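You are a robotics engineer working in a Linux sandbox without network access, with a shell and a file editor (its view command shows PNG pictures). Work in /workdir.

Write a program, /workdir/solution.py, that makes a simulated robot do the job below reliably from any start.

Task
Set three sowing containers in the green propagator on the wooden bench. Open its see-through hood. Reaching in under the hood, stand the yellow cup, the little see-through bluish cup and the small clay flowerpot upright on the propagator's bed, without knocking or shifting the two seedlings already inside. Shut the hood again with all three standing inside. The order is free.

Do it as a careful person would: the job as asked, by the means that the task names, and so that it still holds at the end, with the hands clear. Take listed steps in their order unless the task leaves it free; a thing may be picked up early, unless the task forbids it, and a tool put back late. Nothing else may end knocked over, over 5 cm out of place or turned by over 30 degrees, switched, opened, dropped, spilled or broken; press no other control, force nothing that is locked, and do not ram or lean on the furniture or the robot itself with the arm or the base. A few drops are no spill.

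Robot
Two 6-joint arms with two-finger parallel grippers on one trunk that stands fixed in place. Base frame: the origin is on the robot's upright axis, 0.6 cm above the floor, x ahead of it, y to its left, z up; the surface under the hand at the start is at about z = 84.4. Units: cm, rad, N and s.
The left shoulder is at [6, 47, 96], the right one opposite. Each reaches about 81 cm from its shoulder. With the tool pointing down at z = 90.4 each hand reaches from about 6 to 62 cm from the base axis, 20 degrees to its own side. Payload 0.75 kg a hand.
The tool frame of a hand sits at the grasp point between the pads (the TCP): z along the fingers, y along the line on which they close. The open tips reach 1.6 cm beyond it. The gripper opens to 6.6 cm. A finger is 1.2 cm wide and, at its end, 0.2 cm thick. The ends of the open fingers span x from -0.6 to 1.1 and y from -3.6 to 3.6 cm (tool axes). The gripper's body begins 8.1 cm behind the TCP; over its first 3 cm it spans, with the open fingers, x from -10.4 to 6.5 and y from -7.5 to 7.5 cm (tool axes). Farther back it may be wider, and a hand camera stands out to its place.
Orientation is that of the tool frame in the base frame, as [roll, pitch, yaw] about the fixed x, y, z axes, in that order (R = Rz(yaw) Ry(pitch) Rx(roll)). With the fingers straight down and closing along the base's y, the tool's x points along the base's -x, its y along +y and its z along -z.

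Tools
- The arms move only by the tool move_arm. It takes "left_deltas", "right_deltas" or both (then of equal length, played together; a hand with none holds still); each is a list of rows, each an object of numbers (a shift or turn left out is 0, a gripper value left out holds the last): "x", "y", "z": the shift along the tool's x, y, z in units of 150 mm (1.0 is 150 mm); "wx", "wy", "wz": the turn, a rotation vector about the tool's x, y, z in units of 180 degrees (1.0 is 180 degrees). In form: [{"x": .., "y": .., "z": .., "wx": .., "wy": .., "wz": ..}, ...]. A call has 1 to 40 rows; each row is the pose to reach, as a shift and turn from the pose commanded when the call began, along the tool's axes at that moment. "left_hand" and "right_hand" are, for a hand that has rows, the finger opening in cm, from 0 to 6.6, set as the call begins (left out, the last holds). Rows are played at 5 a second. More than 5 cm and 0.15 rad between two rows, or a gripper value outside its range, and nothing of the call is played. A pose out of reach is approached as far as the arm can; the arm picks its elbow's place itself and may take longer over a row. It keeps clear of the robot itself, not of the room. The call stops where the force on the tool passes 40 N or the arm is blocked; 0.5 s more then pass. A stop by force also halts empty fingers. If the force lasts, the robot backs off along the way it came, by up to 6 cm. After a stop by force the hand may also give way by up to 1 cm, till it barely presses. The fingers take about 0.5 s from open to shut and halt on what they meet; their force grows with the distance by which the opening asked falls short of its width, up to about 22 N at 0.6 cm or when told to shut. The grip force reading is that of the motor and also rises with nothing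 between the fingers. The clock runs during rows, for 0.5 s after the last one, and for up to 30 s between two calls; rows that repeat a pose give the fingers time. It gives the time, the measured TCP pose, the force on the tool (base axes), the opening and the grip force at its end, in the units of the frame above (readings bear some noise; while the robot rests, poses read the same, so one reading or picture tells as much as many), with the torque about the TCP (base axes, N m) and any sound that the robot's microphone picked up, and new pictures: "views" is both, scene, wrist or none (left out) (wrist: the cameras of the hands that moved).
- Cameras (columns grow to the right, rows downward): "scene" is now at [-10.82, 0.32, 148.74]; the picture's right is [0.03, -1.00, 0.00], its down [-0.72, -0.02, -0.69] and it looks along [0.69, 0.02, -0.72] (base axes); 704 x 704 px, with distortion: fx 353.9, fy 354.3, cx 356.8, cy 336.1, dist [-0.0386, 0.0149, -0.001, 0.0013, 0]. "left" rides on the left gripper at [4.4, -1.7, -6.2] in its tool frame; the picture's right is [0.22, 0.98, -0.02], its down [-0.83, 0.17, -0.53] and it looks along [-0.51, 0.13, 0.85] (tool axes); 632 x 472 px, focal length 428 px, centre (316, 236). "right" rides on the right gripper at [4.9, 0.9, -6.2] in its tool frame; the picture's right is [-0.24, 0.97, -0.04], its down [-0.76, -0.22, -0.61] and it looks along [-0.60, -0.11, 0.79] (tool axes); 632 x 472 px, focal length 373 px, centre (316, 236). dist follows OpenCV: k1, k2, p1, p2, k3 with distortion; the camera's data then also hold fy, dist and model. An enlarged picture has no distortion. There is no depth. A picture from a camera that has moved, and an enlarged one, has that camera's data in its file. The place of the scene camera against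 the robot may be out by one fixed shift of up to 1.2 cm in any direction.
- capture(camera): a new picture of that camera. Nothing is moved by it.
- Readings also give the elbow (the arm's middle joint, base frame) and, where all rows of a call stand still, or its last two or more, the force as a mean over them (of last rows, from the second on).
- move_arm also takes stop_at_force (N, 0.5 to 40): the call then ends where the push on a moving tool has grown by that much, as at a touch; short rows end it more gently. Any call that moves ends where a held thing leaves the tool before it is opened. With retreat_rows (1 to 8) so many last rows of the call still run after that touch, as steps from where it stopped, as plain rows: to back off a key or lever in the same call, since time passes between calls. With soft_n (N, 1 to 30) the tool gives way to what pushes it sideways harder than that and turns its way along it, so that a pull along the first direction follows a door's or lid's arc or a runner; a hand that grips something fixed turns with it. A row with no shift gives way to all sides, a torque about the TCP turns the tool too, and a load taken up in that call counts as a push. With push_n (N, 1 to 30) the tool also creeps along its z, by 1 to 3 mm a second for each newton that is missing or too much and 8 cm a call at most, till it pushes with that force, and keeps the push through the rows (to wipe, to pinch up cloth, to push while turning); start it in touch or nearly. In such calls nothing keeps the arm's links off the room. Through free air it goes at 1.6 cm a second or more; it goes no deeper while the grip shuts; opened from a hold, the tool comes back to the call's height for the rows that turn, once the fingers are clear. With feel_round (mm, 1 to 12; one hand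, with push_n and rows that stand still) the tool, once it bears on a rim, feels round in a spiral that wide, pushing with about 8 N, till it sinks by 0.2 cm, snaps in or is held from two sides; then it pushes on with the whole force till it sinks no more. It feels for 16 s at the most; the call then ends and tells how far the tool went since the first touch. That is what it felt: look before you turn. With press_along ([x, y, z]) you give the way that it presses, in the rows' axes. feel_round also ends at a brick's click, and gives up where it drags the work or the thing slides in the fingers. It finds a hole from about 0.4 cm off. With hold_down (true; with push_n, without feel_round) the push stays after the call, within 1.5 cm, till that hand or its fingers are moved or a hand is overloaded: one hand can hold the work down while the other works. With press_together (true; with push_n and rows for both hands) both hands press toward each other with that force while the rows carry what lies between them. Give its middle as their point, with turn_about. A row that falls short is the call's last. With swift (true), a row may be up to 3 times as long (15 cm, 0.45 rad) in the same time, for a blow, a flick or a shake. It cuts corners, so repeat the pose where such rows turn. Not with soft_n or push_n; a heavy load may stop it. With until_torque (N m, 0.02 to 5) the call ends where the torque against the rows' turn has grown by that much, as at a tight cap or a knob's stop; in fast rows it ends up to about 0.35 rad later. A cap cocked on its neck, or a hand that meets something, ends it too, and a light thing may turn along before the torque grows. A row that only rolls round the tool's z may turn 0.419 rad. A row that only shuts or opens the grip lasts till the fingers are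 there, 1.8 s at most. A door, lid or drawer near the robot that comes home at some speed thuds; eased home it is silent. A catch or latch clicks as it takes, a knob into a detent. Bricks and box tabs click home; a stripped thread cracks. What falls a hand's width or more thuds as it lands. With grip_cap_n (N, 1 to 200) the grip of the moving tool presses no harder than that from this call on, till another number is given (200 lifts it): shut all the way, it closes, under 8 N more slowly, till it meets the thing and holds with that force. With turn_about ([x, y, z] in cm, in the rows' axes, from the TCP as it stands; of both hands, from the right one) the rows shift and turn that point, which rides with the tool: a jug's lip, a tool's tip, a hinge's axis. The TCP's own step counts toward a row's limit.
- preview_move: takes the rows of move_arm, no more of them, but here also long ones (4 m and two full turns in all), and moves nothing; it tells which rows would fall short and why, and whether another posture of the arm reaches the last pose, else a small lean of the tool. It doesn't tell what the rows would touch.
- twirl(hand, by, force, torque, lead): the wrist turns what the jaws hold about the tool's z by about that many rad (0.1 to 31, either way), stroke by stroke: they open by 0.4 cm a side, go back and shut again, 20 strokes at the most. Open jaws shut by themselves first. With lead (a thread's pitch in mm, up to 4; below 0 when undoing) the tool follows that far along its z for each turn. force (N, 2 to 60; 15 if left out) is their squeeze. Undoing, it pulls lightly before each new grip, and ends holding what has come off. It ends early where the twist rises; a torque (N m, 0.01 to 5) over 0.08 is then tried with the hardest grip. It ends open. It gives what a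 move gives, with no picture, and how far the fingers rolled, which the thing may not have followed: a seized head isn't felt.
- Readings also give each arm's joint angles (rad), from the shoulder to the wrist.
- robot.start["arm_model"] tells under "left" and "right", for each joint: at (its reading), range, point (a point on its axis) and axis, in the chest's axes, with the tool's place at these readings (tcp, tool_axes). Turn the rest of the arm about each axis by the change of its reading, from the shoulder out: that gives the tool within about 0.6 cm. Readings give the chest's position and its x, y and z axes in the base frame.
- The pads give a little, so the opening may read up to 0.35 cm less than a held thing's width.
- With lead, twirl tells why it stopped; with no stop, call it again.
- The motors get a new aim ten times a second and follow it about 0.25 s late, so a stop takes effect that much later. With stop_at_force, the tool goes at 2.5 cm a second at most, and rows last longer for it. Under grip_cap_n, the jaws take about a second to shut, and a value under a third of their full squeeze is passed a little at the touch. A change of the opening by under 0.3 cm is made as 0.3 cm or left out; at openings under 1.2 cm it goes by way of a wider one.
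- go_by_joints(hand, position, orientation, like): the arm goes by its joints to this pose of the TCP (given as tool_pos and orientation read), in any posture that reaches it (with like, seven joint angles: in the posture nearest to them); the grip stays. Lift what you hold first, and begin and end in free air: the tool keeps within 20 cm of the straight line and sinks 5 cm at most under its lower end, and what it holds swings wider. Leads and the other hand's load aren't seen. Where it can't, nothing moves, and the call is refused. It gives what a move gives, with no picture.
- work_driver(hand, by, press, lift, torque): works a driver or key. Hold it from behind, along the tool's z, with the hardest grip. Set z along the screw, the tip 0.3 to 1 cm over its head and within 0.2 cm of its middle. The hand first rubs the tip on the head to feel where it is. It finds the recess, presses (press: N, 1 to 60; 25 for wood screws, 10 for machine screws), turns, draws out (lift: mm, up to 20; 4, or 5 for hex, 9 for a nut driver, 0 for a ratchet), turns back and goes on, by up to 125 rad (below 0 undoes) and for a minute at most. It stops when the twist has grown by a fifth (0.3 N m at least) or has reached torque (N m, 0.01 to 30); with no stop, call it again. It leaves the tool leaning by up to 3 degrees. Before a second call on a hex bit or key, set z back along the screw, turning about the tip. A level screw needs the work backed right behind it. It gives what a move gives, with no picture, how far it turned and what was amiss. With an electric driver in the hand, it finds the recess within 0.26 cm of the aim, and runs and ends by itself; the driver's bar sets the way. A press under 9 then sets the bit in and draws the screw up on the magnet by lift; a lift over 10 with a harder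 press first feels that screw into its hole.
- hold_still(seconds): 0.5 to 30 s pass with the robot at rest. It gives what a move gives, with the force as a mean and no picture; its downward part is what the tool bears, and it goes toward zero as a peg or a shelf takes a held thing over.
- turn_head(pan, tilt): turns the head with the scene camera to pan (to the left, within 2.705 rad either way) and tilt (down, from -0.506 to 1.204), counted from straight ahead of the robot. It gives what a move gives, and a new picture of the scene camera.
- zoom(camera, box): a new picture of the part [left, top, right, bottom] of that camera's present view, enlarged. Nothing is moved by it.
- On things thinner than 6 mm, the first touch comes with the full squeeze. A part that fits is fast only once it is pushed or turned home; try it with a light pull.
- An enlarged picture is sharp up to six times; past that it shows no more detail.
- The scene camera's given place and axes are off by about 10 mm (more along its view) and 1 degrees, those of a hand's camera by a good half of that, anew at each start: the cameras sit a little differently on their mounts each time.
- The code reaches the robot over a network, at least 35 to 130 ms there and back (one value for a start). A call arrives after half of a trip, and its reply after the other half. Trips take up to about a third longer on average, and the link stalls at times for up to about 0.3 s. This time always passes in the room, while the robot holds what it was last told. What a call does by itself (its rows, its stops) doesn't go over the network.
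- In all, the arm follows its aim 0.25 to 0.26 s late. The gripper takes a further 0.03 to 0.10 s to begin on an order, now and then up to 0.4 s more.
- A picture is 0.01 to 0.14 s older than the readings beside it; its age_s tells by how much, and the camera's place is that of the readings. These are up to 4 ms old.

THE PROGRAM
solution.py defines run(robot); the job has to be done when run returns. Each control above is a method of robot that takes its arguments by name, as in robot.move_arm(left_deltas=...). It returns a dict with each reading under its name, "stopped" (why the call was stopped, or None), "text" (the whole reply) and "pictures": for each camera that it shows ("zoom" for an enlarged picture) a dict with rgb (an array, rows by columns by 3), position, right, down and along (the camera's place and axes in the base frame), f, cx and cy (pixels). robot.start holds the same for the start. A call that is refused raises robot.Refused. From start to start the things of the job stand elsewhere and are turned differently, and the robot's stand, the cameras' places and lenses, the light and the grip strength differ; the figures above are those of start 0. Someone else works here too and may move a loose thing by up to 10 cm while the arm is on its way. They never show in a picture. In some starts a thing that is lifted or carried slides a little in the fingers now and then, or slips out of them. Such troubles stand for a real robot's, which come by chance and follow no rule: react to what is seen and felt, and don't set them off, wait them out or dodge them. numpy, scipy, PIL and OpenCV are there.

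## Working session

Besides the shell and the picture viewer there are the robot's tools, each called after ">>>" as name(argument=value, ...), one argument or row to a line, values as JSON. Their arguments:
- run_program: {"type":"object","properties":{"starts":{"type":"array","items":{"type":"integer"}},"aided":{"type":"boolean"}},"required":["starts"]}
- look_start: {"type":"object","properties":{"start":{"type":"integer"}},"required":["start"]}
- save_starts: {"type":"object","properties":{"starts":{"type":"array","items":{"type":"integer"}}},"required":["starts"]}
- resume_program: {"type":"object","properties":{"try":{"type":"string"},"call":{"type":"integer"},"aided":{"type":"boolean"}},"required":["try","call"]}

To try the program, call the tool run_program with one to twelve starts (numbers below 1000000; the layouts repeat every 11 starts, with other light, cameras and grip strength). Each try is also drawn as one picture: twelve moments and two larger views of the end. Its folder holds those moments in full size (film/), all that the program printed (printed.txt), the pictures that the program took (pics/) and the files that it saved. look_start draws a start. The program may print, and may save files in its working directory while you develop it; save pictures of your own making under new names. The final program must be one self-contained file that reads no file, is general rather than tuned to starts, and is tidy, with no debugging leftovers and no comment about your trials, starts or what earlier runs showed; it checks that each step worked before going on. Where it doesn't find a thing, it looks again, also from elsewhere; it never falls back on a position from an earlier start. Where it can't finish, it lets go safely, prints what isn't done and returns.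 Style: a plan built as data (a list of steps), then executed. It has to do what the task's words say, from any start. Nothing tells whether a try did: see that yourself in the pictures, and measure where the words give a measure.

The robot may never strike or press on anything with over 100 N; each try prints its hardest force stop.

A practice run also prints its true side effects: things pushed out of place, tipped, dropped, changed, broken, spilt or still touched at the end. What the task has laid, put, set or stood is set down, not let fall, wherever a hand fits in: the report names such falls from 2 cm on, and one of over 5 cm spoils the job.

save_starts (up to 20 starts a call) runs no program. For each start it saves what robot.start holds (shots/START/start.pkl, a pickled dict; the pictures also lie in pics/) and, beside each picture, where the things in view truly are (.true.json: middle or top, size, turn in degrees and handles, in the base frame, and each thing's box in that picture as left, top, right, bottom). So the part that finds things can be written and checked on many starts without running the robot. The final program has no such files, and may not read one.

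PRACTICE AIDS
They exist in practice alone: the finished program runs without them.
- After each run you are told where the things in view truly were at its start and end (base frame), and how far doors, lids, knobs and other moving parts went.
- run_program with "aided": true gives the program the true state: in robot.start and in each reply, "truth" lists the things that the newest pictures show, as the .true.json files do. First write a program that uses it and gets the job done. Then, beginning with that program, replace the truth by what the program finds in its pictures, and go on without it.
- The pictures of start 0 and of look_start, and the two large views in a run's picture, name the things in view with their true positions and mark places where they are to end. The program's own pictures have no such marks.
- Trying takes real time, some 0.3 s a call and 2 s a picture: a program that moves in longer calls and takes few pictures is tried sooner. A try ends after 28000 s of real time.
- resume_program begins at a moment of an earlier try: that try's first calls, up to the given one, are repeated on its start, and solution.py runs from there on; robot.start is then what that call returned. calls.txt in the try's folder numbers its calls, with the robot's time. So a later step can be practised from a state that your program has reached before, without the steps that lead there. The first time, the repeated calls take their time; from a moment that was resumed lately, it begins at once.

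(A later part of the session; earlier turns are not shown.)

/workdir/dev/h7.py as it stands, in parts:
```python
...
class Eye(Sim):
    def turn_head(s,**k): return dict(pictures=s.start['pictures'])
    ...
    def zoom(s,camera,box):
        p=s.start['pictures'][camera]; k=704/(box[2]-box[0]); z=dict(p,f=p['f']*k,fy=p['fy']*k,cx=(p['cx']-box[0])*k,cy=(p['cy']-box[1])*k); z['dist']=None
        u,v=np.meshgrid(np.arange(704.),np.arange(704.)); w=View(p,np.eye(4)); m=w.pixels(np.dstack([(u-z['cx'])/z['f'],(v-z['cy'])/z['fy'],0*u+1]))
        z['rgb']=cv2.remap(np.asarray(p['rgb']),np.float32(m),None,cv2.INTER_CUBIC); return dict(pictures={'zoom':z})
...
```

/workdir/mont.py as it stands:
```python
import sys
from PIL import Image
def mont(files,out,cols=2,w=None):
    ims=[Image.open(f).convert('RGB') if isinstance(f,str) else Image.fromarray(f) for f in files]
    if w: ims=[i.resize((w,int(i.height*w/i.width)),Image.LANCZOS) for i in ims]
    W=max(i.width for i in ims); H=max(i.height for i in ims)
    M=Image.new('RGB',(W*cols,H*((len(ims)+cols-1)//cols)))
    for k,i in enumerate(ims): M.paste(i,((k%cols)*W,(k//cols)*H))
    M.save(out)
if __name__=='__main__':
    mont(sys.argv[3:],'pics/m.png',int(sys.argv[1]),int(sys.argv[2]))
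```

```bash
cd /workdir && cat src/k_act.py src/l_run.py dev/x_common.py
```

```text
# --------------------------------------------------------------------------------------
# Steps that act
# --------------------------------------------------------------------------------------

FORK_OPENING, FORK_HOLD, FORK_BACK_OFF = 3.5, 1.5, 5.0
HOOD_SHUT_WITHIN, HOOD_OPEN_WITHIN = np.radians(1.2), np.radians(2.5)
HOOD_SHUT = 0.0


def hood_is_at(scene, angle):
    return abs(scene.hood_angle - angle) < (HOOD_OPEN_WITHIN if angle else HOOD_SHUT_WITHIN)


def choose_swing(job, angles):
    """The arm and tool frames that best carry the handle loosely between the fingers."""
    bar = spread_over(hood_frame(angles), HANDLE[None])[:, 0]
    options = []
    for arm, low, high, heading, roll in itertools.product(
            job.ready_arms, np.radians([15, 30, 42]), np.radians([35, 50, 60]),
            np.radians(np.arange(-30, 31, 10)), (np.pi / 2, -np.pi / 2)):
        tools = (shift(*bar.T) @ turn(Y, np.interp(angles, [0, HOOD_OPEN], [low, high]))
                 @ turn(Z, heading) @ turn(Y, np.pi / 2) @ turn(Z, roll) @ shift(x=-FINGER_TIP[X]))
        q, backed_off = arm.joints(tools), arm.joints(tools @ shift(z=-FORK_BACK_OFF))
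        cost = posture_cost(np.vstack([q, backed_off[[0, -1]]])).max()
        if np.isfinite(cost) and is_smooth(q):
            gap = min(arm.clearance(backed_off[[i]], replace(job.scene, hood_angle=angles[i]),
                                    FORK_OPENING)[0] for i in (0, len(q) // 2, -1))
            cost += tightness(gap) + 4 * abs(heading) + 2 * (abs(low - 0.5) + abs(high - 0.85))
            options.append((cost, arm, tools))
    cost, arm, tools = min(options, key=lambda option: option[0], default=(np.inf, None, None))
    DEBUG('swing', len(options), cost)
    if not np.isfinite(cost):
        raise Trouble("the hood's handle is out of reach")
    return arm, tools


def swing_hood(job, angle):
    """Opens or shuts the hood by its handle, and checks where it has got to."""
    on_bed = [pot for pot in job.scene.containers.values() if pot.middle[Z] > BED_HEIGHT
              and base_distance(pot.middle * [1, 1, 0]) <= 0]
    if angle < job.scene.hood_angle and not all(map(is_set, on_bed)):
        raise Trouble("a container is in the hood's way")
    overshoot = 0.0 if angle else -np.radians(1.2)
    park(job, *job.arms)
    arm, tools = choose_swing(job, np.linspace(job.scene.hood_angle, angle + overshoot, 25))
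    arm.opening = FORK_OPENING
    go(arm, arm.joints(tools[0] @ shift(z=-FORK_BACK_OFF)), job.scene)
    arm.settle(tools[0] @ shift(z=-FORK_BACK_OFF))
    arm.engaged = True
    arm.slide(tools[0])
    arm.grip(FORK_HOLD)
    path = arm.joints(tools)
    if not (arm.follow(path[:-3], 6.0, free=False) and arm.follow(path[-3:], 2.0, free=False)):
        raise Trouble(f"the hood jammed: {arm.reading['stopped']}")
    DEBUG('swung', arm.reading[arm.side + '_wrist_force'], arm.reading['text'][-150:] if 'sound' in arm.reading['text'] else '')
    job.note(hood_angle=angle)
    arm.grip(FORK_OPENING)
    arm.slide(tools[-1] @ shift(z=-FORK_BACK_OFF))
    arm.engaged = False
    park(job, arm)
    look_at_hood(job)
    if not hood_is_at(job.scene, angle):
        raise Trouble(f"the hood stands at {np.degrees(job.scene.hood_angle):.0f} degrees")


def look_from_hand(arm, pot, spread):
    """The pot where the hand's camera shows it near its believed place, or None."""
    view = arm.view()
    found, fit = fit_pot(view, pot, spread)
    agreement = overlap(view, likeness(view, pot.kind, arm.wood), found)
    DEBUG('from hand', found, round(fit.support, 2), round(agreement, 2))
    return found if fit.support > 0.4 and agreement > 0.5 else None


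def reach_for(job, arm, kind, spot):
    """Brings the open hand before a container, following it if it has been moved.

    Returns the grasp to take.
    """
    for _ in range(5):
        pot = job.scene.containers[kind]
        move, = moves_to([arm], pot, spot[None], job.scene)
        DEBUG('move', desc(move))
        if move.arm is None:
            raise Trouble(f"the {arm.side} hand can't take the {kind.name} where it is")
        arm.opening = PINCH_OPENING
        ready = move.grasp @ shift(z=-BACK_OFF)
        go(arm, arm.joints(pot.frame @ ready), job.scene)
        arm.settle(pot.frame @ ready)
        seen = look_from_hand(arm, pot, pot_spread(0.6, 0.2) if pot.tilt < 1 else LYING_SPREAD / 2)
        if seen is None:
            DEBUG('lost')
            park(job, arm)
            for each in CONTAINERS:
                if each == kind or not is_set(job.scene.containers[each]):
                    find_container(job, each)
            continue
        job.scene = job.scene.with_pot(seen)
        if length(seen.middle - pot.middle) < 1.0:
            arm.settle(seen.frame @ ready)
            return move.grasp
    raise Trouble(f"the {kind.name} isn't where it seemed to be")


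def check_load(arm):
    """Measures how the pot lies in the fingers."""
    held = look_from_hand(arm, arm.held, pot_spread(0.4, 0.3, 0.09))
    if held is None:
        name, arm.load = arm.load.kind.name, None
        raise Trouble(f"the {name} isn't in the fingers")
    arm.load = held.at(inverse(arm.tool()) @ held.frame)


def pick_up(job, arm, kind, spot):
    park(job, arm.other)
    grasp = reach_for(job, arm, kind, spot)
    pot = job.scene.containers[kind]
    arm.engaged = True
    arm.slide(pot.frame @ grasp)
    arm.settle(pot.frame @ grasp)
    arm.grip(0.0, 7)
    DEBUG('gripped', pot, arm.width)
    arm.load = pot.at(inverse(arm.tool()) @ pot.frame)
    arm.slide(shift(z=LIFT) @ pot.frame @ grasp, 4.0)
    check_load(arm)
    DEBUG('lifted', arm.width)


def ways_to_stand(arm, spot, turns, scene):
    """The tool frames, best first, that stand the held pot on a spot in one of these turns."""
    tilts = np.arccos(np.clip(turns[:, Z, Z], -1, 1))
    tools = (shift(*spot) @ shift(z=arm.load.foot_radius * np.sin(tilts) / 2) @ turns
             @ inverse(arm.load.frame))
    costs, joints = holding_cost(arm, tools, scene)
    costs += turning_cost(arm.q, joints) + (tilts / 0.06) ** 2
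    DEBUG('stand costs', np.sort(costs)[:3], tilts[np.argsort(costs)[:3]])
    return tools[np.argsort(costs)[:np.isfinite(costs).sum()]]


def carry_route(arm, spot, scene):
    """The way on which the held pot comes to hang upright just over a spot."""
    heading, roll, pitch = grid(np.radians(np.arange(0, 360, 7.5)), *[(-0.08, 0, 0.08)] * 2).T
    tools = ways_to_stand(arm, spot, turn(Z, heading) @ turn(X, roll) @ turn(Y, pitch), scene)
    for slack, tool in itertools.product((0.1, 0.5, 1), tools[:12:4]):
        goal = arm.joints(shift(z=LIFT) @ tool)
        route = (level_route(arm, goal, scene, 1.7, slack) if arm.held.tilt < 0.6
                 else free_route(arm, goal, scene, 3.0, slack))
        DEBUG('carry route', slack, route is not None)
        if route is not None:
            return route
    raise Trouble(f"there is no way to its place for the {arm.load.kind.name}")


def carry(job, arm, kind, spot):
    scene = job.scene.without(kind)
    route = carry_route(arm, spot, scene)
    DEBUG('route', arm.side, (arm.tool(route) @ arm.load.frame)[::len(route) // 8 + 1, :3, 3].round(0).tolist())
    travel(arm, route, scene, 10.0)
    check_load(arm)


def set_down(job, arm, kind, spot):
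    """Stands the held pot on the spot under it, lets go, and checks how it stands."""
    hanging = shift(*-arm.held.foot) @ arm.held.frame
    upright = turn(Z, np.arctan2(hanging[Y, X], hanging[X, X]))
    turns = frame_of(np.linspace(0, 1, 5)[:, None] * motion_of(hanging @ inverse(upright))) @ upright
    tools = ways_to_stand(arm, spot, turns, job.scene.without(kind))
    tool = tools[0] if len(tools) else shift(*spot) @ hanging @ inverse(arm.load.frame)
    pot = arm.load.at(shift(*spot) @ upright)
    arm.settle(shift(z=LIFT / 2) @ tool)
    arm.slide(shift(z=-0.1) @ tool, 2.5, free=False)
    DEBUG('lowered', pot, (arm.tool() - tool)[:3, 3])
    arm.load, job.scene = None, job.scene.with_pot(pot)
    arm.grip(PINCH_OPENING / 2)
    arm.grip(PINCH_OPENING)
    DEBUG('released', pot)
    arm.slide(tool @ shift(z=-BACK_OFF))
    arm.engaged = False
    seen = look_from_hand(arm, pot, pot_spread(0.6, 0.15))
    if seen is None:
        raise Trouble(f"the {kind.name} doesn't stand where it was set down")
    job.scene = job.scene.with_pot(seen)
    if spot[Z] > 0 and not is_set(seen):
        raise Trouble(f"the {kind.name} doesn't stand well on the bed")


def let_go(job):
    """Stands down what a hand holds, opens it and draws it back."""
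    for arm in [arm for arm in job.arms if arm.engaged]:
        if arm.load:
            pot = arm.held
            wall = place(pot.frame, pot.rings())
            drop = shift(z=-max((wall - ground_under(wall))[:, Z].min(), 0))
            arm.load, job.scene = None, job.scene.with_pot(pot.at(drop @ pot.frame))
            arm.slide(drop @ arm.tool(), 2.5, free=False, stop_at_force=20)
        arm.engaged = False
        arm.grip(FORK_OPENING)
        arm.slide(arm.tool() @ shift(z=-FORK_BACK_OFF), free=False)


# --------------------------------------------------------------------------------------
# The plan
# --------------------------------------------------------------------------------------

ATTEMPTS = 10


class Step:
    """One thing to do: what it is called, and the action with its arguments."""

    def __init__(self, title, action, *arguments):
        self.title, self.action, self.arguments = title, action, arguments


def looking_steps(job):
    return [Step("take the hands clear", park, *job.arms),
            Step("look at the hood", look_at_hood),
            *[Step(f"find the {kind.name}", find_container, kind) for kind in CONTAINERS]]


def survey_plan(job):
    """What is left of getting to know the bench."""
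    plan = []
    if not job.scene:
        plan += [Step("swing the arms aside", swing_arms_aside),
                 Step("find the propagator", locate_propagator)]
    if not (job.scene and job.scene.seedlings):
        plan += [Step("calibrate the arms and find the seedlings", calibrate_arms)]
    return plan + looking_steps(job) + [Step("look round the containers", look_round_containers)]


def hood_steps(scene, angle):
    title = "open the hood" if angle else "shut the hood"
    return [] if hood_is_at(scene, angle) else [Step(title, swing_hood, angle)]


def moving_steps(kind, move):
    where = "the bed" if move.spot[Z] else "a handier place on the bench"
    return (moving_steps(kind, move.stopover) if move.stopover else []) + [
        Step(f"pick up the {kind.name}", pick_up, move.arm, kind, move.spot),
        Step(f"carry it to {where}", carry, move.arm, kind, move.spot),
        Step("stand it there", set_down, move.arm, kind, move.spot)]


def work_plan(job):
    """What is left of the job, as things were last seen."""
    scene, arms, plan = job.scene, job.ready_arms, []
    kinds = [kind for kind in CONTAINERS if not is_set(scene.containers[kind])]
    if kinds:
        open_angle = scene.hood_angle if hood_is_at(scene, HOOD_OPEN) else HOOD_OPEN - 0.01
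        for kind in kinds:
            move = rescue_move(arms, scene.containers[kind], replace(scene, hood_angle=open_angle))
            if move:
                plan += hood_steps(scene, HOOD_SHUT) + moving_steps(kind, move)
                scene = replace(scene, hood_angle=HOOD_SHUT)
                scene = scene.with_pot(scene.containers[kind].at(shift(*move.spot)))
        plan += hood_steps(scene, HOOD_OPEN)
        scene = replace(scene, hood_angle=open_angle)
        for pot, move in choose_moves(arms, [scene.containers[kind] for kind in kinds], scene):
            DEBUG('planned', pot.kind.name, desc(move))
            plan += moving_steps(pot.kind, move)
    return plan + hood_steps(scene, HOOD_SHUT)


def execute(job, plan):
    for step in plan:
        DEBUG('STEP', step.title, job)
        try:
            step.action(job, *step.arguments)
        except (Trouble, job.head.robot.Refused) as trouble:
            raise Trouble(f"Couldn't {step.title}: {trouble}.") from trouble


def left_undone(job):
    pots = job.scene.containers if job.scene else {}
    undone = [f"the {kind.name} isn't standing on the bed" for kind in CONTAINERS
              if kind not in pots or not is_set(pots[kind])]
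    if job.scene and not hood_is_at(job.scene, HOOD_SHUT):
        undone.append("the hood isn't shut")
    return undone


def run(robot):
    job = Job(robot)
    for _ in range(ATTEMPTS):
        try:
            execute(job, looking_steps(job) if job.surveyed else survey_plan(job))
            execute(job, work_plan(job))
            break
        except Trouble as trouble:
            print(trouble)
            DEBUG('TROUBLE', trouble)
            try:
                execute(job, [Step("let go", let_go)])
            except Trouble as further:
                print(further)
    undone = left_undone(job)
    print(f"Not done: {'; '.join(undone)}." if undone else "All three stand under the shut hood.")
import pickle, time
np.set_printoptions(suppress=True,linewidth=200,precision=2)
def truth_frame(h):
    d=np.array(h['pivot'])-h['handles'][0]; return shift(*h['pivot'])@turn(Z,np.arctan2(d[1],d[0]))@shift(-12.8,0,-6)
TNAME={'yellow cup':'yellow drinking cup','bluish cup':'dosing cup','clay flowerpot':'small clay flowerpot'}
def truth_pot(t,kind,F):
    c=local(F,t['centre']); return Pot(kind,shift(c[0],c[1],c[2]-t['size'][2]/2),t['size'][0]/2,t['size'][2])
def truth_scene(T):
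    F=truth_frame(T['propagator hood'])
    H=np.zeros(Clutter.SHAPE[:2]); G=Clutter.centres(); g=G[:,:,0,:2]
    H[(g[...,0]>30)&(g[...,1]<-37)]=25; H[(g[...,0]>28)&(g[...,1]>-19)]=20
    s=local(F,T['pressure sprayer']['centre']) if 'pressure sprayer' in T else np.array([17,-81,0])
    H[length(g-s[:2])<11]=30
    return Scene(np.radians(T['propagator hood']['now']),{k:truth_pot(T[TNAME[k.name]],k,F) for k in CONTAINERS},tuple(truth_pot(T[n+' seedling'],SEEDLING,F) for n in ('basil','mint')),Clutter(G[...,2]<H[...,None],(H==0)&(g[...,0]>-21)&(g[...,1]<-21))),inverse(F)
_dbg=[0]
def LOG(*a):
    if SAVE is None: return
    with open(SAVE+'debug.txt','a') as f: print(' '.join(map(str,a)).replace('array','').replace('np.float64',''),file=f)
TRUTH={}; T0=time.time()
def vs_truth(pot):
    t=TRUTH.get(TNAME[pot.kind.name]); s='%s mid %s tilt %.0f'%(pot.kind.name[:6],pot.middle,np.degrees(pot.tilt))
    if t is None or 'F' not in TRUTH: return s
    return s+' | true-est %s tilt %s dr %.2f%s'%(local(TRUTH['F'],t['centre'])-pot.middle,t.get('tilt',0),t['size'][0]/2-pot.radius,'' if t['n']==TRUTH['n'] else ' (old)')
def clutter_image(c,sc):
    H=np.where(c.filled.any(2),(c.filled*np.arange(1,33)).max(2)*1.5,0); L=np.where(c.filled.any(2),c.filled.argmax(2)*1.5,0)
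    im=np.dstack([H*5,L*10,c.bare*120]).clip(0,255).astype(np.uint8); im=cv2.resize(im,None,fx=5,fy=5,interpolation=0)
    P=lambda p:(int((p[1]+150)/1.5*5+2),int((p[0]+30)/1.5*5+2))
    cv2.rectangle(im,P((-13,-21)),P((13,21)),(255,255,255),1)
    for p in list(sc.containers.values())+list(sc.seedlings): cv2.circle(im,P(p.foot),int(p.radius/1.5*5),(255,255,255),1)
    return im[::-1,::-1].copy()
class Spy:
    def __init__(s,r):
        s.r=r; s.start=r.start; s.Refused=r.Refused; TRUTH['n']=0; s.note(r.start,'start')
        if 'propagator hood' in TRUTH: TRUTH['F']=truth_frame(TRUTH['propagator hood'])
    def note(s,reply,what):
        TRUTH['n']+=1; TRUTH['time']=reply.get('time',TRUTH.get('time'))
        for t in reply.get('truth') or []:
            o=TRUTH.get(t['name']); job=TRUTH.get('job')
            if o and 'centre' in t and 'hood' not in t['name'] and length(np.subtract(o['centre'],t['centre']))>.25 and job and not any(a.load and TNAME[a.load.kind.name]==t['name'] for a in job.arms):
                LOG('  !! call',TRUTH['n']-1,what,t['name'],'moved',local(TRUTH['F'],o['centre']),'->',local(TRUTH['F'],t['centre']),t.get('tilt',''),'tools',*[a.tool()[:3,3] for a in job.arms])
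            TRUTH[t['name']]=dict(t,n=TRUTH['n'])
    def __getattr__(s,k):
        def f(**kw): reply=getattr(s.r,k)(**kw); s.note(reply,k); return reply
        return f
_run=run
def run(robot): _run(Spy(robot)); LOG('END',TRUTH['time'],round(time.time()-T0))
def DEBUG(name,view=None,outline=None,frame=None,fit=None,*rest):
    if view is Ellipsis or SAVE is None: return
    if name=='STEP': TRUTH['job']=outline; LOG('STEP',view,'| call',TRUTH['n']-1,'t',TRUTH['time'],'real',round(time.time()-T0)); return
    if name=='hood': outline=TRUTH.get('propagator hood',{}).get('now')
    if name=='seedlings' and 'F' in TRUTH: outline=[local(TRUTH['F'],TRUTH[n+' seedling']['centre'])[:2] for n in ('basil','mint') if n+' seedling' in TRUTH]
    if isinstance(view,Scene): cv2.imwrite(SAVE+'clutter.png',clutter_image(view.clutter,view)[...,::-1]); return
    if isinstance(view,Pot): view=vs_truth(view)
    if not isinstance(view,View): LOG('  #',name,*[x for x in (view,outline,frame,fit)+rest if x is not None]); return
    _dbg[0]+=1
    txt='%s %.2f %.2f'%(name,fit.support,fit.visible) if fit else name
    LOG('  #%03d'%_dbg[0],txt,fit.values if fit else '',*rest)
    if SAVE:
        im=(255*(view.rgb/255)**.75).astype(np.uint8)
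        if outline is not None:
            u=view.pixels(outline[:,:3],frame)
            for p in u[(outline[:,6]>0)&view.shows(u)]: cv2.circle(im,(int(round(p[0])),int(round(p[1]))),2,(255,0,255),-1)
        cv2.putText(im,'%03d '%_dbg[0]+txt,(5,25),0,.8,(255,255,255),2)
        cv2.imwrite(SAVE+'d%03d_%s.jpg'%(_dbg[0],name.replace(' ','_')),im[...,::-1])
SAVE='./'
def desc(m):
    if m.arm is None: return 'NONE'
    return '%s %.1f %s lean %.0f flip %d'%(m.arm.side[0],m.cost,m.spot[:2],np.degrees(np.arccos(-m.grasp[2,2])),m.grasp[2,0]>0)+(' via ('+desc(m.stopover)+')' if m.stopover else '')
ATTEMPTS=4
```

```bash
cd /workdir && ls runs | tail -6; cd runs/; d=$(ls -d *start3 | tail -1); echo $d; grep -v -e sighting -e ' propagator 0' -e overlap -e arrangement -e 'stand costs' $d/debug.txt | awk '/look round the containers/{f=1} f' | cut -c1-200
```

```text
013_start1
014_start2
015_start2
015_start3
016_start2
016_start3
016_start3
STEP look round the containers | call 46 t 150.2 real 283
  # planned bluish cup l 3.7 [-6.6  4.8] lean 33 flip 1
  # planned yellow cup l 3.8 [-5.  -4.8] lean 41 flip 0
  # planned clay flowerpot l 13.6 [ -5.8 -14.4] lean 49 flip 1
STEP open the hood | call 55 t 180.6 real 390
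  # swing 69 0.8443197674553986
  # swung [-14.9, -2.7, -11.9] 
  # hood 47.8 48.0
STEP pick up the bluish cup | call 67 t 240.2 real 480
  # move l 3.6 [-6.6  4.8] lean 26 flip 1
  #024 bluish cup 0.85 0.67 [ 0.46  0.46  0.22  0.   -0.    0.   -0.  ]
  # from hand bluish mid [ -0.98 -23.83   3.19] tilt 0 | true-est [ 0.07 -0.18 -0.29] tilt 0 dr -0.01 0.85 0.92
  # gripped bluish mid [ -0.98 -23.83   3.19] tilt 0 | true-est [-0.04 -0.09 -0.19] tilt 2 dr -0.01 0.53
  #025 bluish cup 0.81 0.30 [-0.23  0.15  0.13  0.01 -0.05  0.    0.  ]
  # from hand bluish mid [ -0.94 -23.75   4.95] tilt 3 | true-est [ 0.03 -0.26 -0.25] tilt 2 dr -0.01 0.81 0.93
  # lifted 0.53
STEP carry it to the bed | call 79 t 263.4 real 519
  # carry route 0.1 True
  # route left [[-1.0, -24.0, 2.0], [-4.0, -24.0, 7.0], [-4.0, -23.0, 7.0], [-5.0, -22.0, 7.0], [-6.0, -21.0, 7.0], [-9.0, -14.0, 7.0], [-13.0, -6.0, 8.0], [-8.0, 2.0, 7.0]]
  #026 bluish cup 0.86 0.29 [ 0.    0.01  0.03 -0.   -0.    0.    0.  ]
  # from hand bluish mid [-6.4   4.59  9.59] tilt 1 | true-est [-0.1  -0.03 -0.29] tilt 1 dr -0.01 0.86 0.89
STEP stand it there | call 82 t 278.9 real 553
  # lowered bluish mid [-6.6   4.8   7.96] tilt 0 | true-est [ 0.08 -0.04  0.04] tilt 1 dr -0.01 [0.17 0.   0.23]
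  # released bluish mid [-6.6   4.8   7.96] tilt 0 | true-est [ 0.08 -0.04 -0.06] tilt 0 dr -0.01
  #027 bluish cup 0.85 0.70 [ 0.07  0.12  0.18  0.   -0.    0.    0.  ]
  # from hand bluish mid [-6.47  4.8   8.15] tilt 0 | true-est [-0.06 -0.04 -0.25] tilt 0 dr -0.01 0.85 0.84
STEP pick up the yellow cup | call 89 t 289.2 real 572
  # move l 3.8 [-5.  -4.8] lean 41 flip 0
  #028 yellow cup 0.90 0.35 [-0.02  0.63 -0.12  0.   -0.   -0.   -0.  ]
  # from hand yellow mid [ 15.69 -34.35   4.83] tilt 0 | true-est [ 0.44 -0.29  0.07] tilt 0 dr -0.01 0.9 0.89
  !! call 100 move_arm yellow drinking cup moved [ 16.13 -34.64   4.9 ] -> [ 16.1  -34.34   5.2 ] 6 tools [ 14.04 -37.33   9.52] [ -38.21 -144.08   23.57]
  # gripped yellow mid [ 15.69 -34.35   4.83] tilt 0 | true-est [0.41 0.01 0.37] tilt 6 dr -0.01 0.32
  #029 yellow cup 0.00 0.04 [0. 0. 0. 0. 0. 0. 0.]
  # from hand yellow mid [ 15.67 -34.37   6.09] tilt 0 | true-est [ 0.45 -0.07  0.41] tilt 6 dr -0.01 0.0 0.78
  # TROUBLE Couldn't pick up the yellow cup: the yellow cup isn't in the fingers.
STEP let go | call 102 t 312.7 real 610
  !! call 103 move_arm yellow drinking cup moved [ 16.11 -34.44   6.5 ] -> [ 16.01 -34.45   4.9 ] 0 tools [ 14.04 -37.4   10.76] [ -38.21 -144.08   23.57]
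STEP take the hands clear | call 104 t 316.9 real 617
STEP look at the hood | call 105 t 324.3 real 628
  # hood 47.8 48.0
STEP find the yellow cup | call 107 t 325.4 real 633
  #031 yellow cup 0.88 1.00 [-0.37 -0.46 -0.   -0.   -0.    0.   -0.  ]
  # examined yellow mid [ 15.32 -34.81   4.83] tilt 0 | true-est [0.69 0.35 0.07] tilt 0 dr -0.01 0.81
STEP find the bluish cup | call 109 t 327.7 real 639
  #032 bluish cup 0.81 1.00 [ 0.31  0.22  0.    0.   -0.   -0.   -0.  ]
  # examined bluish mid [-6.12  4.64  8.14] tilt 0 | true-est [-0.4   0.12 -0.24] tilt 0 dr -0.01 0.56
STEP find the clay flowerpot | call 111 t 330.0 real 645
  #033 clay flowerpot 0.85 1.00 [-0.37 -0.18 -0.   -0.   -0.   -0.   -0.  ]
  # examined clay f mid [ 20.69 -23.04   3.24] tilt 0 | true-est [ 0.68  0.43 -0.04] tilt 0 dr -0.01 0.81
  # planned yellow cup l 3.9 [ -5.  -14.4] lean 41 flip 1
  # planned clay flowerpot l 13.7 [-5.8 -4.8] lean 49 flip 0
STEP pick up the yellow cup | call 113 t 332.4 real 688
  # move l 3.9 [ -5.  -14.4] lean 41 flip 1
  #034 yellow cup 0.86 0.60 [0.68 0.56 0.28 0.   0.   0.   0.  ]
  # from hand yellow mid [ 16.   -34.24   5.11] tilt 0 | true-est [ 0.01 -0.21 -0.21] tilt 0 dr -0.01 0.86 0.64
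  # gripped yellow mid [ 16.   -34.24   5.11] tilt 0 | true-est [ 0.   -0.11 -0.11] tilt 2 dr -0.01 0.51
  #035 yellow cup 0.72 0.14 [-0.01 -0.13 -0.02 -0.01  0.01 -0.   -0.  ]
  # from hand yellow mid [ 15.96 -34.51   6.5 ] tilt 1 | true-est [ 0.05  0.06 -0.  ] tilt 2 dr -0.01 0.72 0.81
  # lifted 0.48
STEP carry it to the bed | call 124 t 385.4 real 764
  # carry route 0.1 True
  # route left [[16.0, -35.0, 2.0], [11.0, -36.0, 3.0], [6.0, -34.0, 4.0], [0.0, -31.0, 5.0], [-5.0, -27.0, 6.0], [-11.0, -24.0, 7.0], [-10.0, -20.0, 7.0], [-6.0, -15.0, 7.0]]
  #036 yellow cup 0.70 0.13 [ 0.01  0.01  0.01 -0.   -0.01  0.    0.  ]
  # from hand yellow mid [ -5.21 -14.5   11.1 ] tilt 1 | true-est [0.24 0.22 0.1 ] tilt 3 dr -0.01 0.7 0.86
STEP stand it there | call 126 t 393.6 real 783
  # lowered yellow mid [ -5.   -14.4    9.95] tilt 0 | true-est [0.12 0.22 0.15] tilt 4 dr -0.01 [-0.08  0.05  0.02]
  # released yellow mid [ -5.   -14.4    9.95] tilt 0 | true-est [ 0.22  0.23 -0.05] tilt 0 dr -0.01
  #037 yellow cup 0.86 0.64 [0.07 0.43 0.17 0.   0.   0.   0.  ]
  # from hand yellow mid [ -4.88 -13.98  10.12] tilt 0 | true-est [ 0.1  -0.18 -0.22] tilt 0 dr -0.01 0.86 0.66
STEP pick up the clay flowerpot | call 134 t 405.2 real 804
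  # move l 13.7 [-5.8 -4.8] lean 49 flip 0
  #038 clay flowerpot 0.68 0.51 [ 0.33  0.18 -0.03  0.   -0.   -0.    0.  ]
  # from hand clay f mid [ 21.03 -22.86   3.21] tilt 0 | true-est [ 0.35  0.25 -0.01] tilt 0 dr -0.01 0.68 0.83
  !! call 148 move_arm small clay flowerpot moved [ 21.37 -22.61   3.2 ] -> [ 20.66 -23.49   3.4 ] 4 tools [ 23.01 -26.04   7.82] [ -38.21 -144.11   23.63]
  # gripped clay f mid [ 21.03 -22.86   3.21] tilt 0 | true-est [-0.36 -0.63  0.19] tilt 4 dr -0.01 0.23
  #039 clay flowerpot 0.62 0.19 [ 0.12 -0.57 -0.16  0.03  0.01  0.   -0.  ]
  # from hand clay f mid [ 20.81 -23.02   3.4 ] tilt 3 | true-est [-0.37 -0.29  0.3 ] tilt 5 dr -0.01 0.62 0.73
  # lifted 0.23
STEP carry it to the bed | call 150 t 432.6 real 849
  # carry route 0.1 True
  # route left [[21.0, -23.0, 0.0], [18.0, -32.0, 5.0], [11.0, -33.0, 7.0], [0.0, -28.0, 8.0], [-10.0, -24.0, 8.0], [-13.0, -19.0, 8.0], [-14.0, -15.0, 8.0], [-12.0, -7.0, 8.0]]
  #040 clay flowerpot 0.69 0.18 [-0.13 -0.11 -0.09 -0.04 -0.02 -0.   -0.  ]
  # from hand clay f mid [-6.32 -4.87  9.66] tilt 3 | true-est [-0.09  0.18  0.34] tilt 4 dr -0.01 0.69 0.95
STEP stand it there | call 154 t 455.0 real 895
  # lowered clay f mid [-5.8  -4.8   8.24] tilt 0 | true-est [-0.31  0.15  0.06] tilt 2 dr -0.01 [-0.09 -0.03 -0.2 ]
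  # released clay f mid [-5.8  -4.8   8.24] tilt 0 | true-est [-0.32  0.25 -0.04] tilt 0 dr -0.01
  #041 clay flowerpot 0.61 0.23 [-0.59 -0.35 -0.14  0.    0.   -0.   -0.  ]
  # from hand clay f mid [-6.23 -4.26  8.1 ] tilt 0 | true-est [ 0.11 -0.29  0.1 ] tilt 0 dr -0.01 0.61 0.96
STEP shut the hood | call 161 t 465.4 real 914
  # swing 42 0.8588929888771043
  # swung [2.4, -1.1, 6.3] 
  # hood -0.3 -0.0
END 504.0 976
```

```bash
cd /workdir/runs/016_start3; ls | head -80 | tr '\n' ' '; sed -n 133,152p calls.txt | cut -c1-420; ls pics | tail -12 | tr '\n' ' '
```

```text
calls.txt clutter.png d001_propagator.jpg d002_propagator.jpg d003_propagator.jpg d004_sighting.jpg d005_sighting.jpg d006_sighting.jpg d007_sighting.jpg d008_sighting.jpg d009_sighting.jpg d010_sighting.jpg d011_sighting.jpg d012_sighting.jpg d013_sighting.jpg d014_sighting.jpg d015_sighting.jpg d016_sighting.jpg d017_sighting.jpg d018_sighting.jpg d019_propagator.jpg d020_yellow_cup.jpg d021_bluish_cup.jpg d022_clay_flowerpot.jpg d023_propagator.jpg d024_bluish_cup.jpg d025_bluish_cup.jpg d026_bluish_cup.jpg d027_bluish_cup.jpg d028_yellow_cup.jpg d029_yellow_cup.jpg d030_propagator.jpg d031_yellow_cup.jpg d032_bluish_cup.jpg d033_clay_flowerpot.jpg d034_yellow_cup.jpg d035_yellow_cup.jpg d036_yellow_cup.jpg d037_yellow_cup.jpg d038_clay_flowerpot.jpg d039_clay_flowerpot.jpg d040_clay_flowerpot.jpg d041_clay_flowerpot.jpg d042_propagator.jpg debug.txt film film.png pics printed.txt solution.py 133 405.2 s move_arm
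134 405.3 s capture
135 414.3 s move_arm
136 415.5 s move_arm
137 416.7 s move_arm
138 417.9 s move_arm
139 419.1 s move_arm
140 419.1 s capture
141 420.7 s move_arm
142 421.9 s move_arm
143 423.9 s move_arm
144 425.0 s move_arm
145 426.2 s move_arm
146 427.6 s move_arm
147 429.0 s move_arm
148 431.2 s move_arm
149 432.6 s move_arm
150 432.7 s capture
151 441.8 s move_arm
152 448.4 s move_arm
169_left.json 169_left.png 179_left.json 179_left.png 184_left.json 184_left.png 192_left.json 192_left.png 203_scene.json 203_scene.png 204_zoom.json 204_zoom.png 
```

```bash
cd /workdir && python3 mont.py 3 500 runs/016_start3/d028* runs/016_start3/d029* runs/016_start3/d035* runs/016_start3/d038* runs/016_start3/d039* runs/016_start3/d041*
```

```text
(no output)
```

View /workdir/pics/m.png

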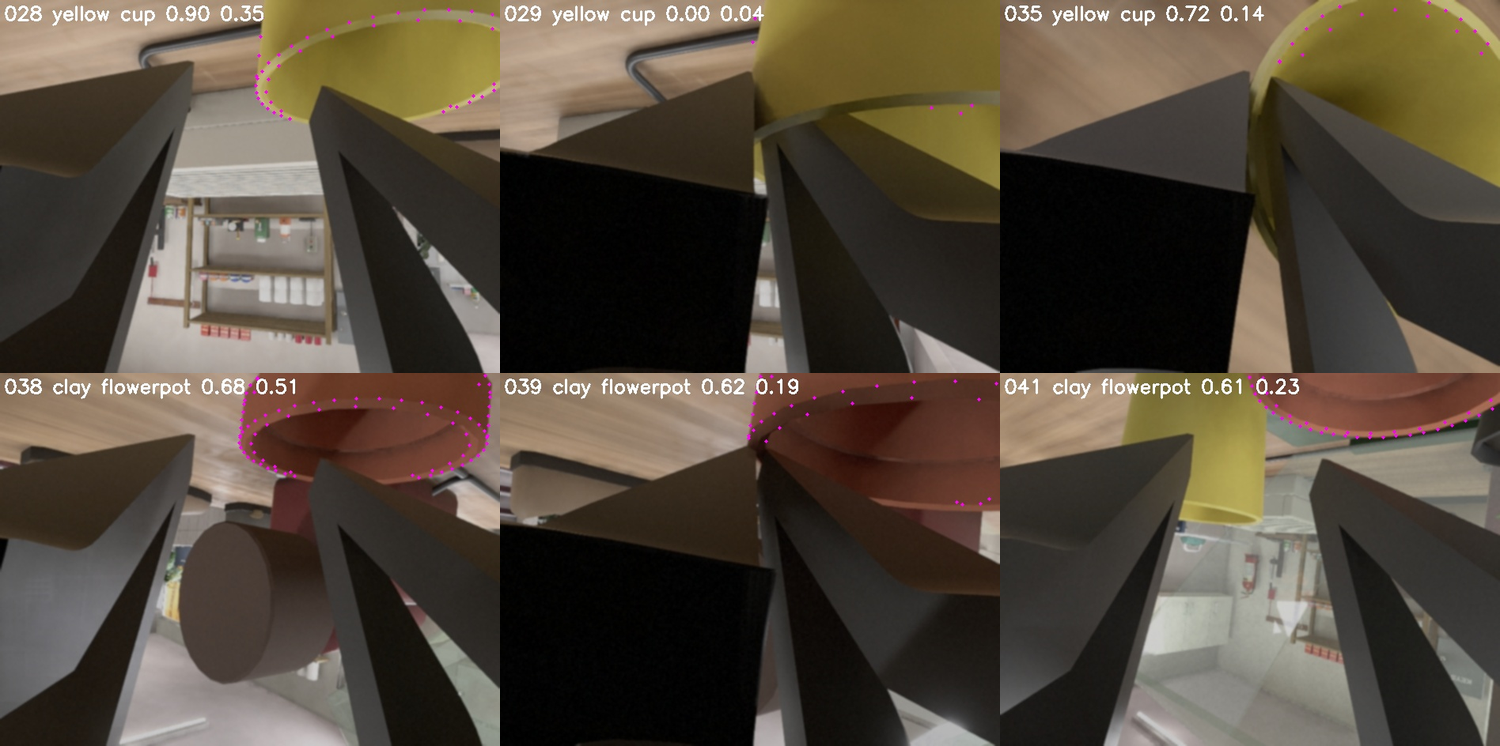

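```bash
cd /workdir/runs/016_start3; ls film; cat pics/179_left.json; echo; ls pics | tr '\n' ' '; cat /workdir/dev/h4.py /workdir/dev/h5.py /workdir/dev/load.py /workdir/dev/sim.py /workdir/sim2.sh
```

```text
00_0s.png
01_16s.png
02_54s.png
03_87s.png
04_112s.png
05_146s.png
06_181s.png
07_240s.png
08_304s.png
09_330s.png
10_442s.png
11_504s.png
{"position": [65.34, 20.78, 93.6], "right": [-0.5569, 0.8234, -0.1085], "down": [-0.0536, 0.0947, 0.9941], "along": [0.8288, 0.5594, -0.0086], "f": 424.1, "cx": 316.0, "cy": 236.0, "age_s": 0.053}
000_left.json 000_left.png 000_right.json 000_right.png 000_scene.json 000_scene.png 005_scene.json 005_scene.png 006_scene.json 006_scene.png 007_zoom.json 007_zoom.png 008_scene.json 008_scene.png 009_scene.json 009_scene.png 011_left.json 011_left.png 014_left.json 014_left.png 017_left.json 017_left.png 019_left.json 019_left.png 022_left.json 022_left.png 024_left.json 024_left.png 031_right.json 031_right.png 034_right.json 034_right.png 039_right.json 039_right.png 043_right.json 043_right.png 046_right.json 046_right.png 049_right.json 049_right.png 053_zoom.json 053_zoom.png 054_scene.json 054_scene.png 055_zoom.json 055_zoom.png 056_scene.json 056_scene.png 057_zoom.json 057_zoom.png 058_scene.json 058_scene.png 059_zoom.json 059_zoom.png 060_scene.json 060_scene.png 061_zoom.json 061_zoom.png 066_left.json 066_left.png 070_left.json 070_left.png 087_scene.json 087_scene.png 088_zoom.json 088_zoom.png 094_left.json 094_left.png 101_left.json 101_left.png 105_left.json 105_left.png 113_left.json 113_left.png 116_left.json 116_left.png 127_left.json 127_left.png 132_scene.json 132_scene.png 133_zoom.json 133_zoom.png 134_scene.json 134_scene.png 135_zoom.json 135_zoom.png 136_scene.json 136_scene.png 137_zoom.json 137_zoom.png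 138_scene.json 138_scene.png 139_zoom.json 139_zoom.png 145_left.json 145_left.png 151_left.json 151_left.png 154_left.json 154_left.png 162_left.json 162_left.png 169_left.json 169_left.png 179_left.json 179_left.png 184_left.json 184_left.png 192_left.json 192_left.png 203_scene.json 203_scene.png 204_zoom.json 204_zoom.png from g1 import *
def parked(i):
    sc,arms=setup(i)
    for a in arms: a.reading[a.side+'_joint angles']=np.insert(parking_joints(a)*a.signs,2,0)
    return sc,arms
if __name__=='__main__':
  for i in map(int,sys.argv[1:]):
    sc,arms=parked(i); op=replace(sc,hood_angle=HOOD_OPEN); t0=time.time()
    try: M=choose_moves(arms,list(sc.containers.values()),op)
    except Trouble as e: print(i,e); continue
    print(i,'%.0fs'%(time.time()-t0),[p.foot[:2] for p in sc.seedlings])
    for p,m in M: print('    ',p.kind.name[:6],p.foot[:2],desc(m))
from h4 import *
import json
from PIL import Image
def pic(path):
    d=json.load(open(path+'.json')); d=d.get('camera',d) if isinstance(d.get('camera'),dict) else d; d['rgb']=np.array(Image.open(path+'.png').convert('RGB')); return d
if __name__=='__main__':
    sc,arms=parked(2); P=[pic('runs/014_start2/pics/%03d_scene'%i) for i in (8,9)]; print(P[0].keys())
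    V=[View(p,arms[0].stand@camera_frame(p)) for p in P]; s=Scene(0.); s=replace(s,clutter=map_clutter(V,s))
    mont([clutter_image(s.clutter,sc),P[0]['rgb']],'pics/m.png',2)
    for a in arms:
        print(a.clearance(a.q[None],s),a.tool()[:3,3])
        print(a.clearance(joint_line(np.r_[a.q[0],RAISED[1:]],RAISED),s)[::6])
import sys,glob,os
sys.path.insert(0,'/workdir')
for _f in sorted(glob.glob('/workdir/src/*.py'))+['/workdir/dev/x_common.py']:
    exec(compile(open(_f).read(),_f,'exec'))
from mont import mont
def draw(view,outline,frame=None,im=None,col=(255,0,255),text=None):
    im=view.rgb.astype(np.uint8).copy() if im is None else im
    u=view.pixels(outline[:,:3],frame)
    for p in u[(outline[:,6]>0)&view.shows(u)]: cv2.circle(im,(int(round(p[0])),int(round(p[1]))),2,col,-1)
    if text: cv2.putText(im,text,(5,25),0,.8,(255,255,255),2)
    return im
SAVE=None
import load as L
from g1 import *
L.SAG=L.SAG*0; L.FRICTION=L.FRICTION*0
class Sim(FakeRobot):
    class Refused(Exception): pass
    def __init__(s,i):
        super().__init__(i); s.r=dict(s.start); s.arms={d:Arm(s,d) for d in SIDES}; s.q={d:a.q for d,a in s.arms.items()}; s.t=0; s.jumps=0
    def reply(s):
        for d,a in s.arms.items(): s.r[d+'_joint angles']=np.insert(s.q[d]*a.signs,2,0)
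        s.r['stopped']=None; s.r['text']=''; return dict(s.r)
    def move_arm(s,**kw):
        for d,a in s.arms.items():
            if d+'_deltas' in kw:
                rows=kw[d+'_deltas']; s.t+=len(rows)*.2+.6; M=np.array([[r[k] for k in ROW_KEYS] for r in rows])*ROW_UNITS
                q=joints_for(links(s.q[d])[2]@frame_of(M)); assert in_range(q,-.06).all(),q; s.q[d]=q[-1]; s.r[d+'_width']=kw[d+'_hand']
        return s.reply()
    def go_by_joints(s,hand,like,**kw): s.q[hand]=np.delete(like,2)*s.arms[hand].signs; s.jumps+=1; return s.reply()
def simulate(i,seed=None):
    r=Sim(i); sc,stand=truth_scene(truth(i)); rng=np.random.default_rng(seed); log=[]
    f=sc.clutter.filled.any(2); g=Clutter.centres()[:,:,0]; f=f|(ndimage.binary_dilation(f,iterations=3)&(g[...,1]<-60))|((g[...,0]>15)&(g[...,1]>-12))|((g[...,0]>-8)&(g[...,1]>28))
    sc=replace(sc,clutter=Clutter(np.repeat(f[...,None],32,2),sc.clutter.bare))
    if seed is not None:
        k=CONTAINERS[rng.integers(3)]; p=sc.containers[k]
        for _ in range(100):
            a=rng.uniform(0,7); s=(p.foot+rng.uniform(4,10)*np.array([np.cos(a),np.sin(a),0]))[None]
            if sc.clutter.room(s)[0]>5 and base_distance(s)[0]>4 and gap_to_pots(p,s,sc.without(k).containers.values())[0]>1: sc=sc.with_pot(p.at(shift(*s[0]))); log.append('moved %s %s'%(k.name[:4],s[0,:2])); break
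    def locate(job):
        job.scene=sc
        for a in job.arms: a.stand=stand
    def fit_looks(arm,looks,h): arm.sightings=looks
    def look(arm,pot,spread): return pot.varied(rng.normal(size=7)*spread*(.7 if arm.load else .4)*[1,1,bool(arm.load),1,1,1,1])
    def dbg(name,*a):
        if name in('planned','TROUBLE','narrow route','arrangement') or name=='swing' and a[1]>3 or name=='carry route' and not a[1]: log.append(' '.join(map(str,(name,)+a)))
    L.locate_propagator=locate; L.fit_looks=fit_looks; L.wood_tone=lambda *a:np.zeros(3); L.seedlings_in=lambda v:sc.seedlings; L.look_at_hood=lambda j:0
    L.find_container=lambda j,k:0; L.map_clutter=lambda v,s:sc.clutter; L.look_from_hand=look; L.DEBUG=dbg; L.print=lambda *a:log.append(str(a[0])) if not isinstance(a[0],Exception) else 0
    class V: eye=np.zeros(3)
    Arm.view=lambda s:V(); Head.close_view=lambda *a:V()
    t0=time.time(); L._run(r); print('==',i,seed,'robot %.0f cpu %.0f jumps %d'%(r.t,time.time()-t0,r.jumps),log[-1])
    if VERBOSE or any('TROUBLE' in l for l in log): print('\n'.join('     '+l for l in log[:-1] if VERBOSE or 'planned' not in l))
VERBOSE='-v' in sys.argv
if __name__=='__main__':
    for a in sys.argv[1:]:
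        if a!='-v': simulate(*map(int,a.split(':')))
#!/bin/bash
export OMP_NUM_THREADS=1 OPENBLAS_NUM_THREADS=1
cd /workdir; (timeout ${T:-560} python3 -u dev/sim.py $1 > /tmp/a.txt 2>&1 & timeout ${T:-560} python3 -u dev/sim.py $2 > /tmp/b.txt 2>&1; wait); cat /tmp/a.txt /tmp/b.txt | sed 's/array//g' | cut -c1-220
```

View /workdir/runs/016_start3/film.png

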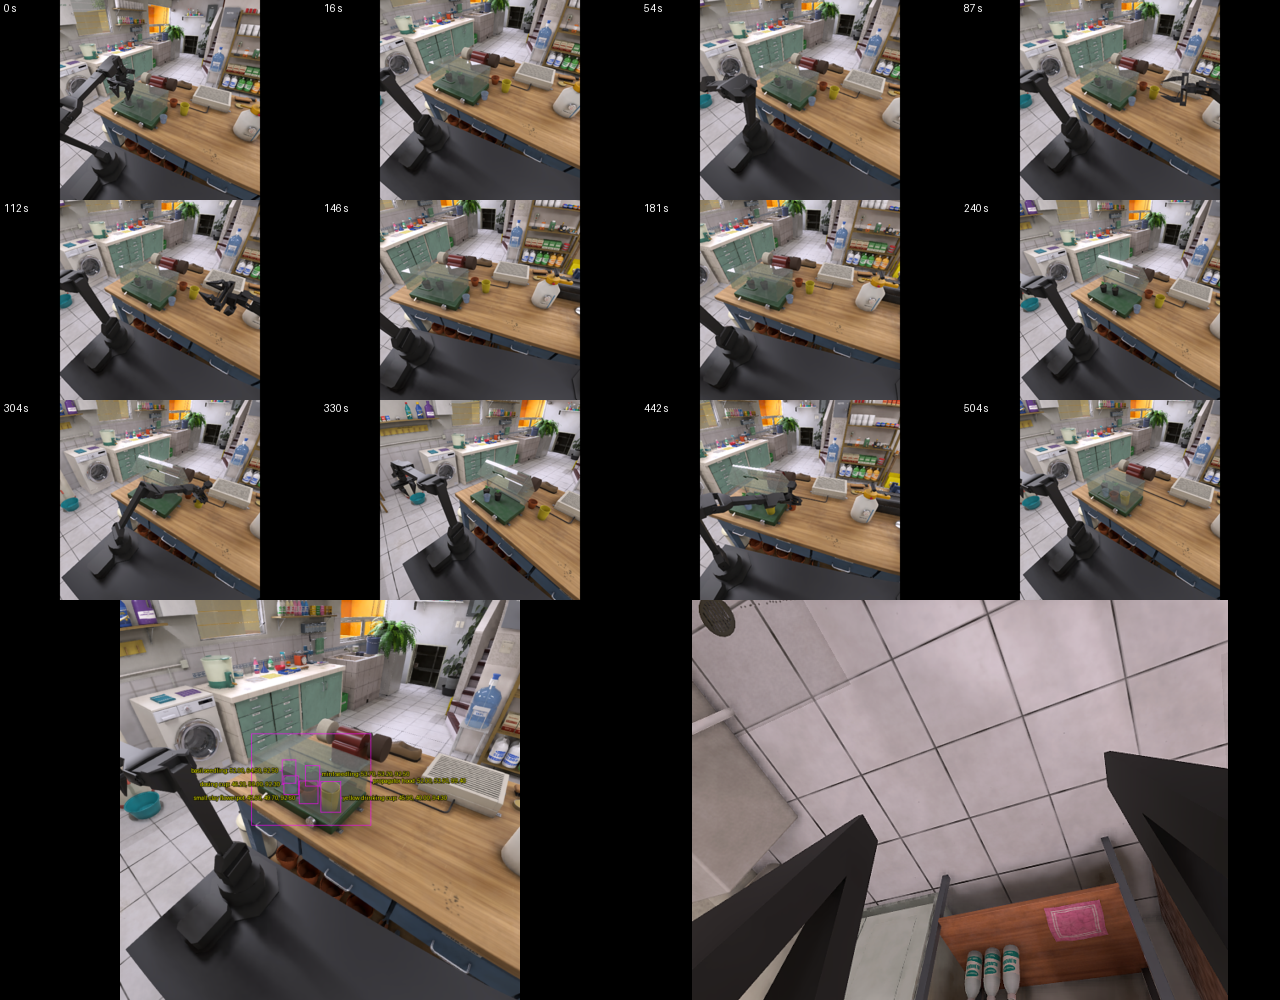

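```bash
cd /workdir; cat > solution.py <<'EOF'
def run(robot):
    r=robot.hold_still(seconds=1)
    for k in ('left_wrist_force','left_moment','left_joint angles','left_tool_pos','left_elbow'): print(k,r[k])
    print(robot.start.get('text','')[:900])
    p=robot.turn_head(pan=0.45,tilt=0.7)
    robot.zoom(camera='scene',box=[200,200,480,480])
EOF
```

```text
(no output)
```

>>> resume_program(
  try="016_start3",
  call=147,
)

```text
start 3: the program ran to its end; ended at 432 s after 3 calls; force stops 0; side effects: the hand isn't clear of small pot1; picture: runs/017_start3/film.png
truly, at the start (base frame, cm): propagator hood middle [53.7, 53.4, 101.4], turned to 9.4 degrees (shut 0.0, open 48.0); dosing cup middle [48.7, 29.8, 87.3], turned 108.0 degrees; propagator bed top [52.2, 53.6, 89.4], turned -96.0 degrees; yellow drinking cup middle [64.5, 17.4, 89.3], turned -166.0 degrees; small clay flowerpot middle [71.0, 28.8, 87.6], turned 165.0 degrees; basil seedling middle [52.0, 64.5, 92.5], turned 71.0 degrees; mint seedling middle [53.7, 53.2, 92.5], turned -11.0 degrees; bean seed tub middle [36.2, -57.4, 89.4], turned -96.0 degrees; sprayer vent button middle [56.3, -27.4, 106.1], slid to -0.0 (shut 0.0, open 0.5); sprayer plunger middle [61.3, -27.9, 111.5], slid to -0.0 (shut 0.0, open 10.0); propagator switch middle [39.0, 69.1, 86.7], turned to -0.0 degrees (shut 0.0, open 40.0); limewash pot middle [28.2, -75.6, 87.4], turned -96.0 degrees; pressure sprayer middle [60.5, -28.8, 96.1], turned -96.0 degrees; flour scoop middle [55.7, -63.5, 86.4], turned -96.0 degrees
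truly, at the end (base frame, cm): propagator hood middle [63.0, 52.4, 106.1], turned to 48.0 degrees (shut 0.0, open 48.0); dosing cup middle [46.2, 59.0, 92.3], turned 51.0 degrees; propagator bed top [52.2, 53.6, 89.4], turned -96.0 degrees; yellow drinking cup middle [45.9, 40.0, 94.3], turned -167.0 degrees; small clay flowerpot middle [71.0, 28.8, 87.6], turned 165.0 degrees; basil seedling middle [52.0, 64.5, 92.5], turned 71.0 degrees; mint seedling middle [53.7, 53.2, 92.5], turned -11.0 degrees; polisher brush wheel middle [86.6, 36.3, 97.9], turned to 0.0 degrees (shut 0.0, open 360.0); label drawer middle [45.0, 25.0, 70.8], slid to 0.0 (shut 0.0, open 28.8); brown shoe middle [112.3, 32.4, 88.1], turned 78.0 degrees
truly, parts that move: propagator hood turns from 0 (shut) to 48 (open) degrees: 9.4 at the start, 9.4 to 48 on the way, 48 at the end; sprayer vent button slides from 0 (shut) to 5 (open) mm: -0 at the start, -0 to -0 on the way, -0 at the end; sprayer plunger slides from 0 (shut) to 100 (open) mm: -0 at the start, -0 to -0 on the way, -0 at the end; propagator switch turns from 0 (shut) to 40 (open) degrees: -0 at the start, -0 to -0 on the way, -0 at the end; label drawer slides from 0 (shut) to 288 (open) mm: 0 at the start, 0 to 0 on the way, 0 at the end; seed drawer slides from 0 (shut) to 288 (open) mm: 0 at the start, 0 to 0 on the way, 0 at the end; polisher brush wheel turns from 0 (shut) to 360 (open) degrees: 0 at the start, 0 to 0 on the way, 0 at the end; pot drawer slides from 0 (shut) to 288 (open) mm: 0 at the start, 0 to 0 on the way, 0 at the end
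left_wrist_force [18.2, -9.7, -2.2]
left_moment [0.16, 0.0, 0.13]
left_joint angles [0.494, 1.068, 0.0, 0.504, -0.756, 1.072, 1.115]
left_tool_pos [72.19, 24.99, 92.41]
left_elbow [31.7, 33.21, 105.2]
time: 429.0
left_tool_pos: [72.19, 24.99, 92.41]
left_orientation: [-3.124, 0.878, -2.712]
left_wrist_force: [18.5, -9.8, -3.1]
left_moment: [0.16, 0.05, 0.11]
left_width: 2.99
left_grasp_force: 0.0
left_joint angles: [0.494, 1.068, 0.0, 0.504, -0.756, 1.072, 1.115]
left_elbow: [31.7, 33.21, 105.2]
right_tool_pos: [-0.88, -86.37, 108.44]
right_orientation: [3.114, -0.007, 1.387]
right_wrist_force: [2.0, 9.6, -4.8]
right_moment: [-0.06, 0.06, 0.01]
right_width: 6.6
right_grasp_force: 0.1
right_joint angles: [-1.758, 0.148, 0.0, 1.3, 0.028, 1.7, -0.002]
right_elbow: [4.1, -57.21, 124.8]
left joints allow a turn about the tool's z of: [4.189, -1.92]
chest position: [-0.01, 0.01, 96.01]
chest axes: [[1.0, 0.0, 0.0], [0.0, 1.0, 0.0], [0.0, 0.0, 1.0]]
head pan, tilt: [0.225, 0.642]
```

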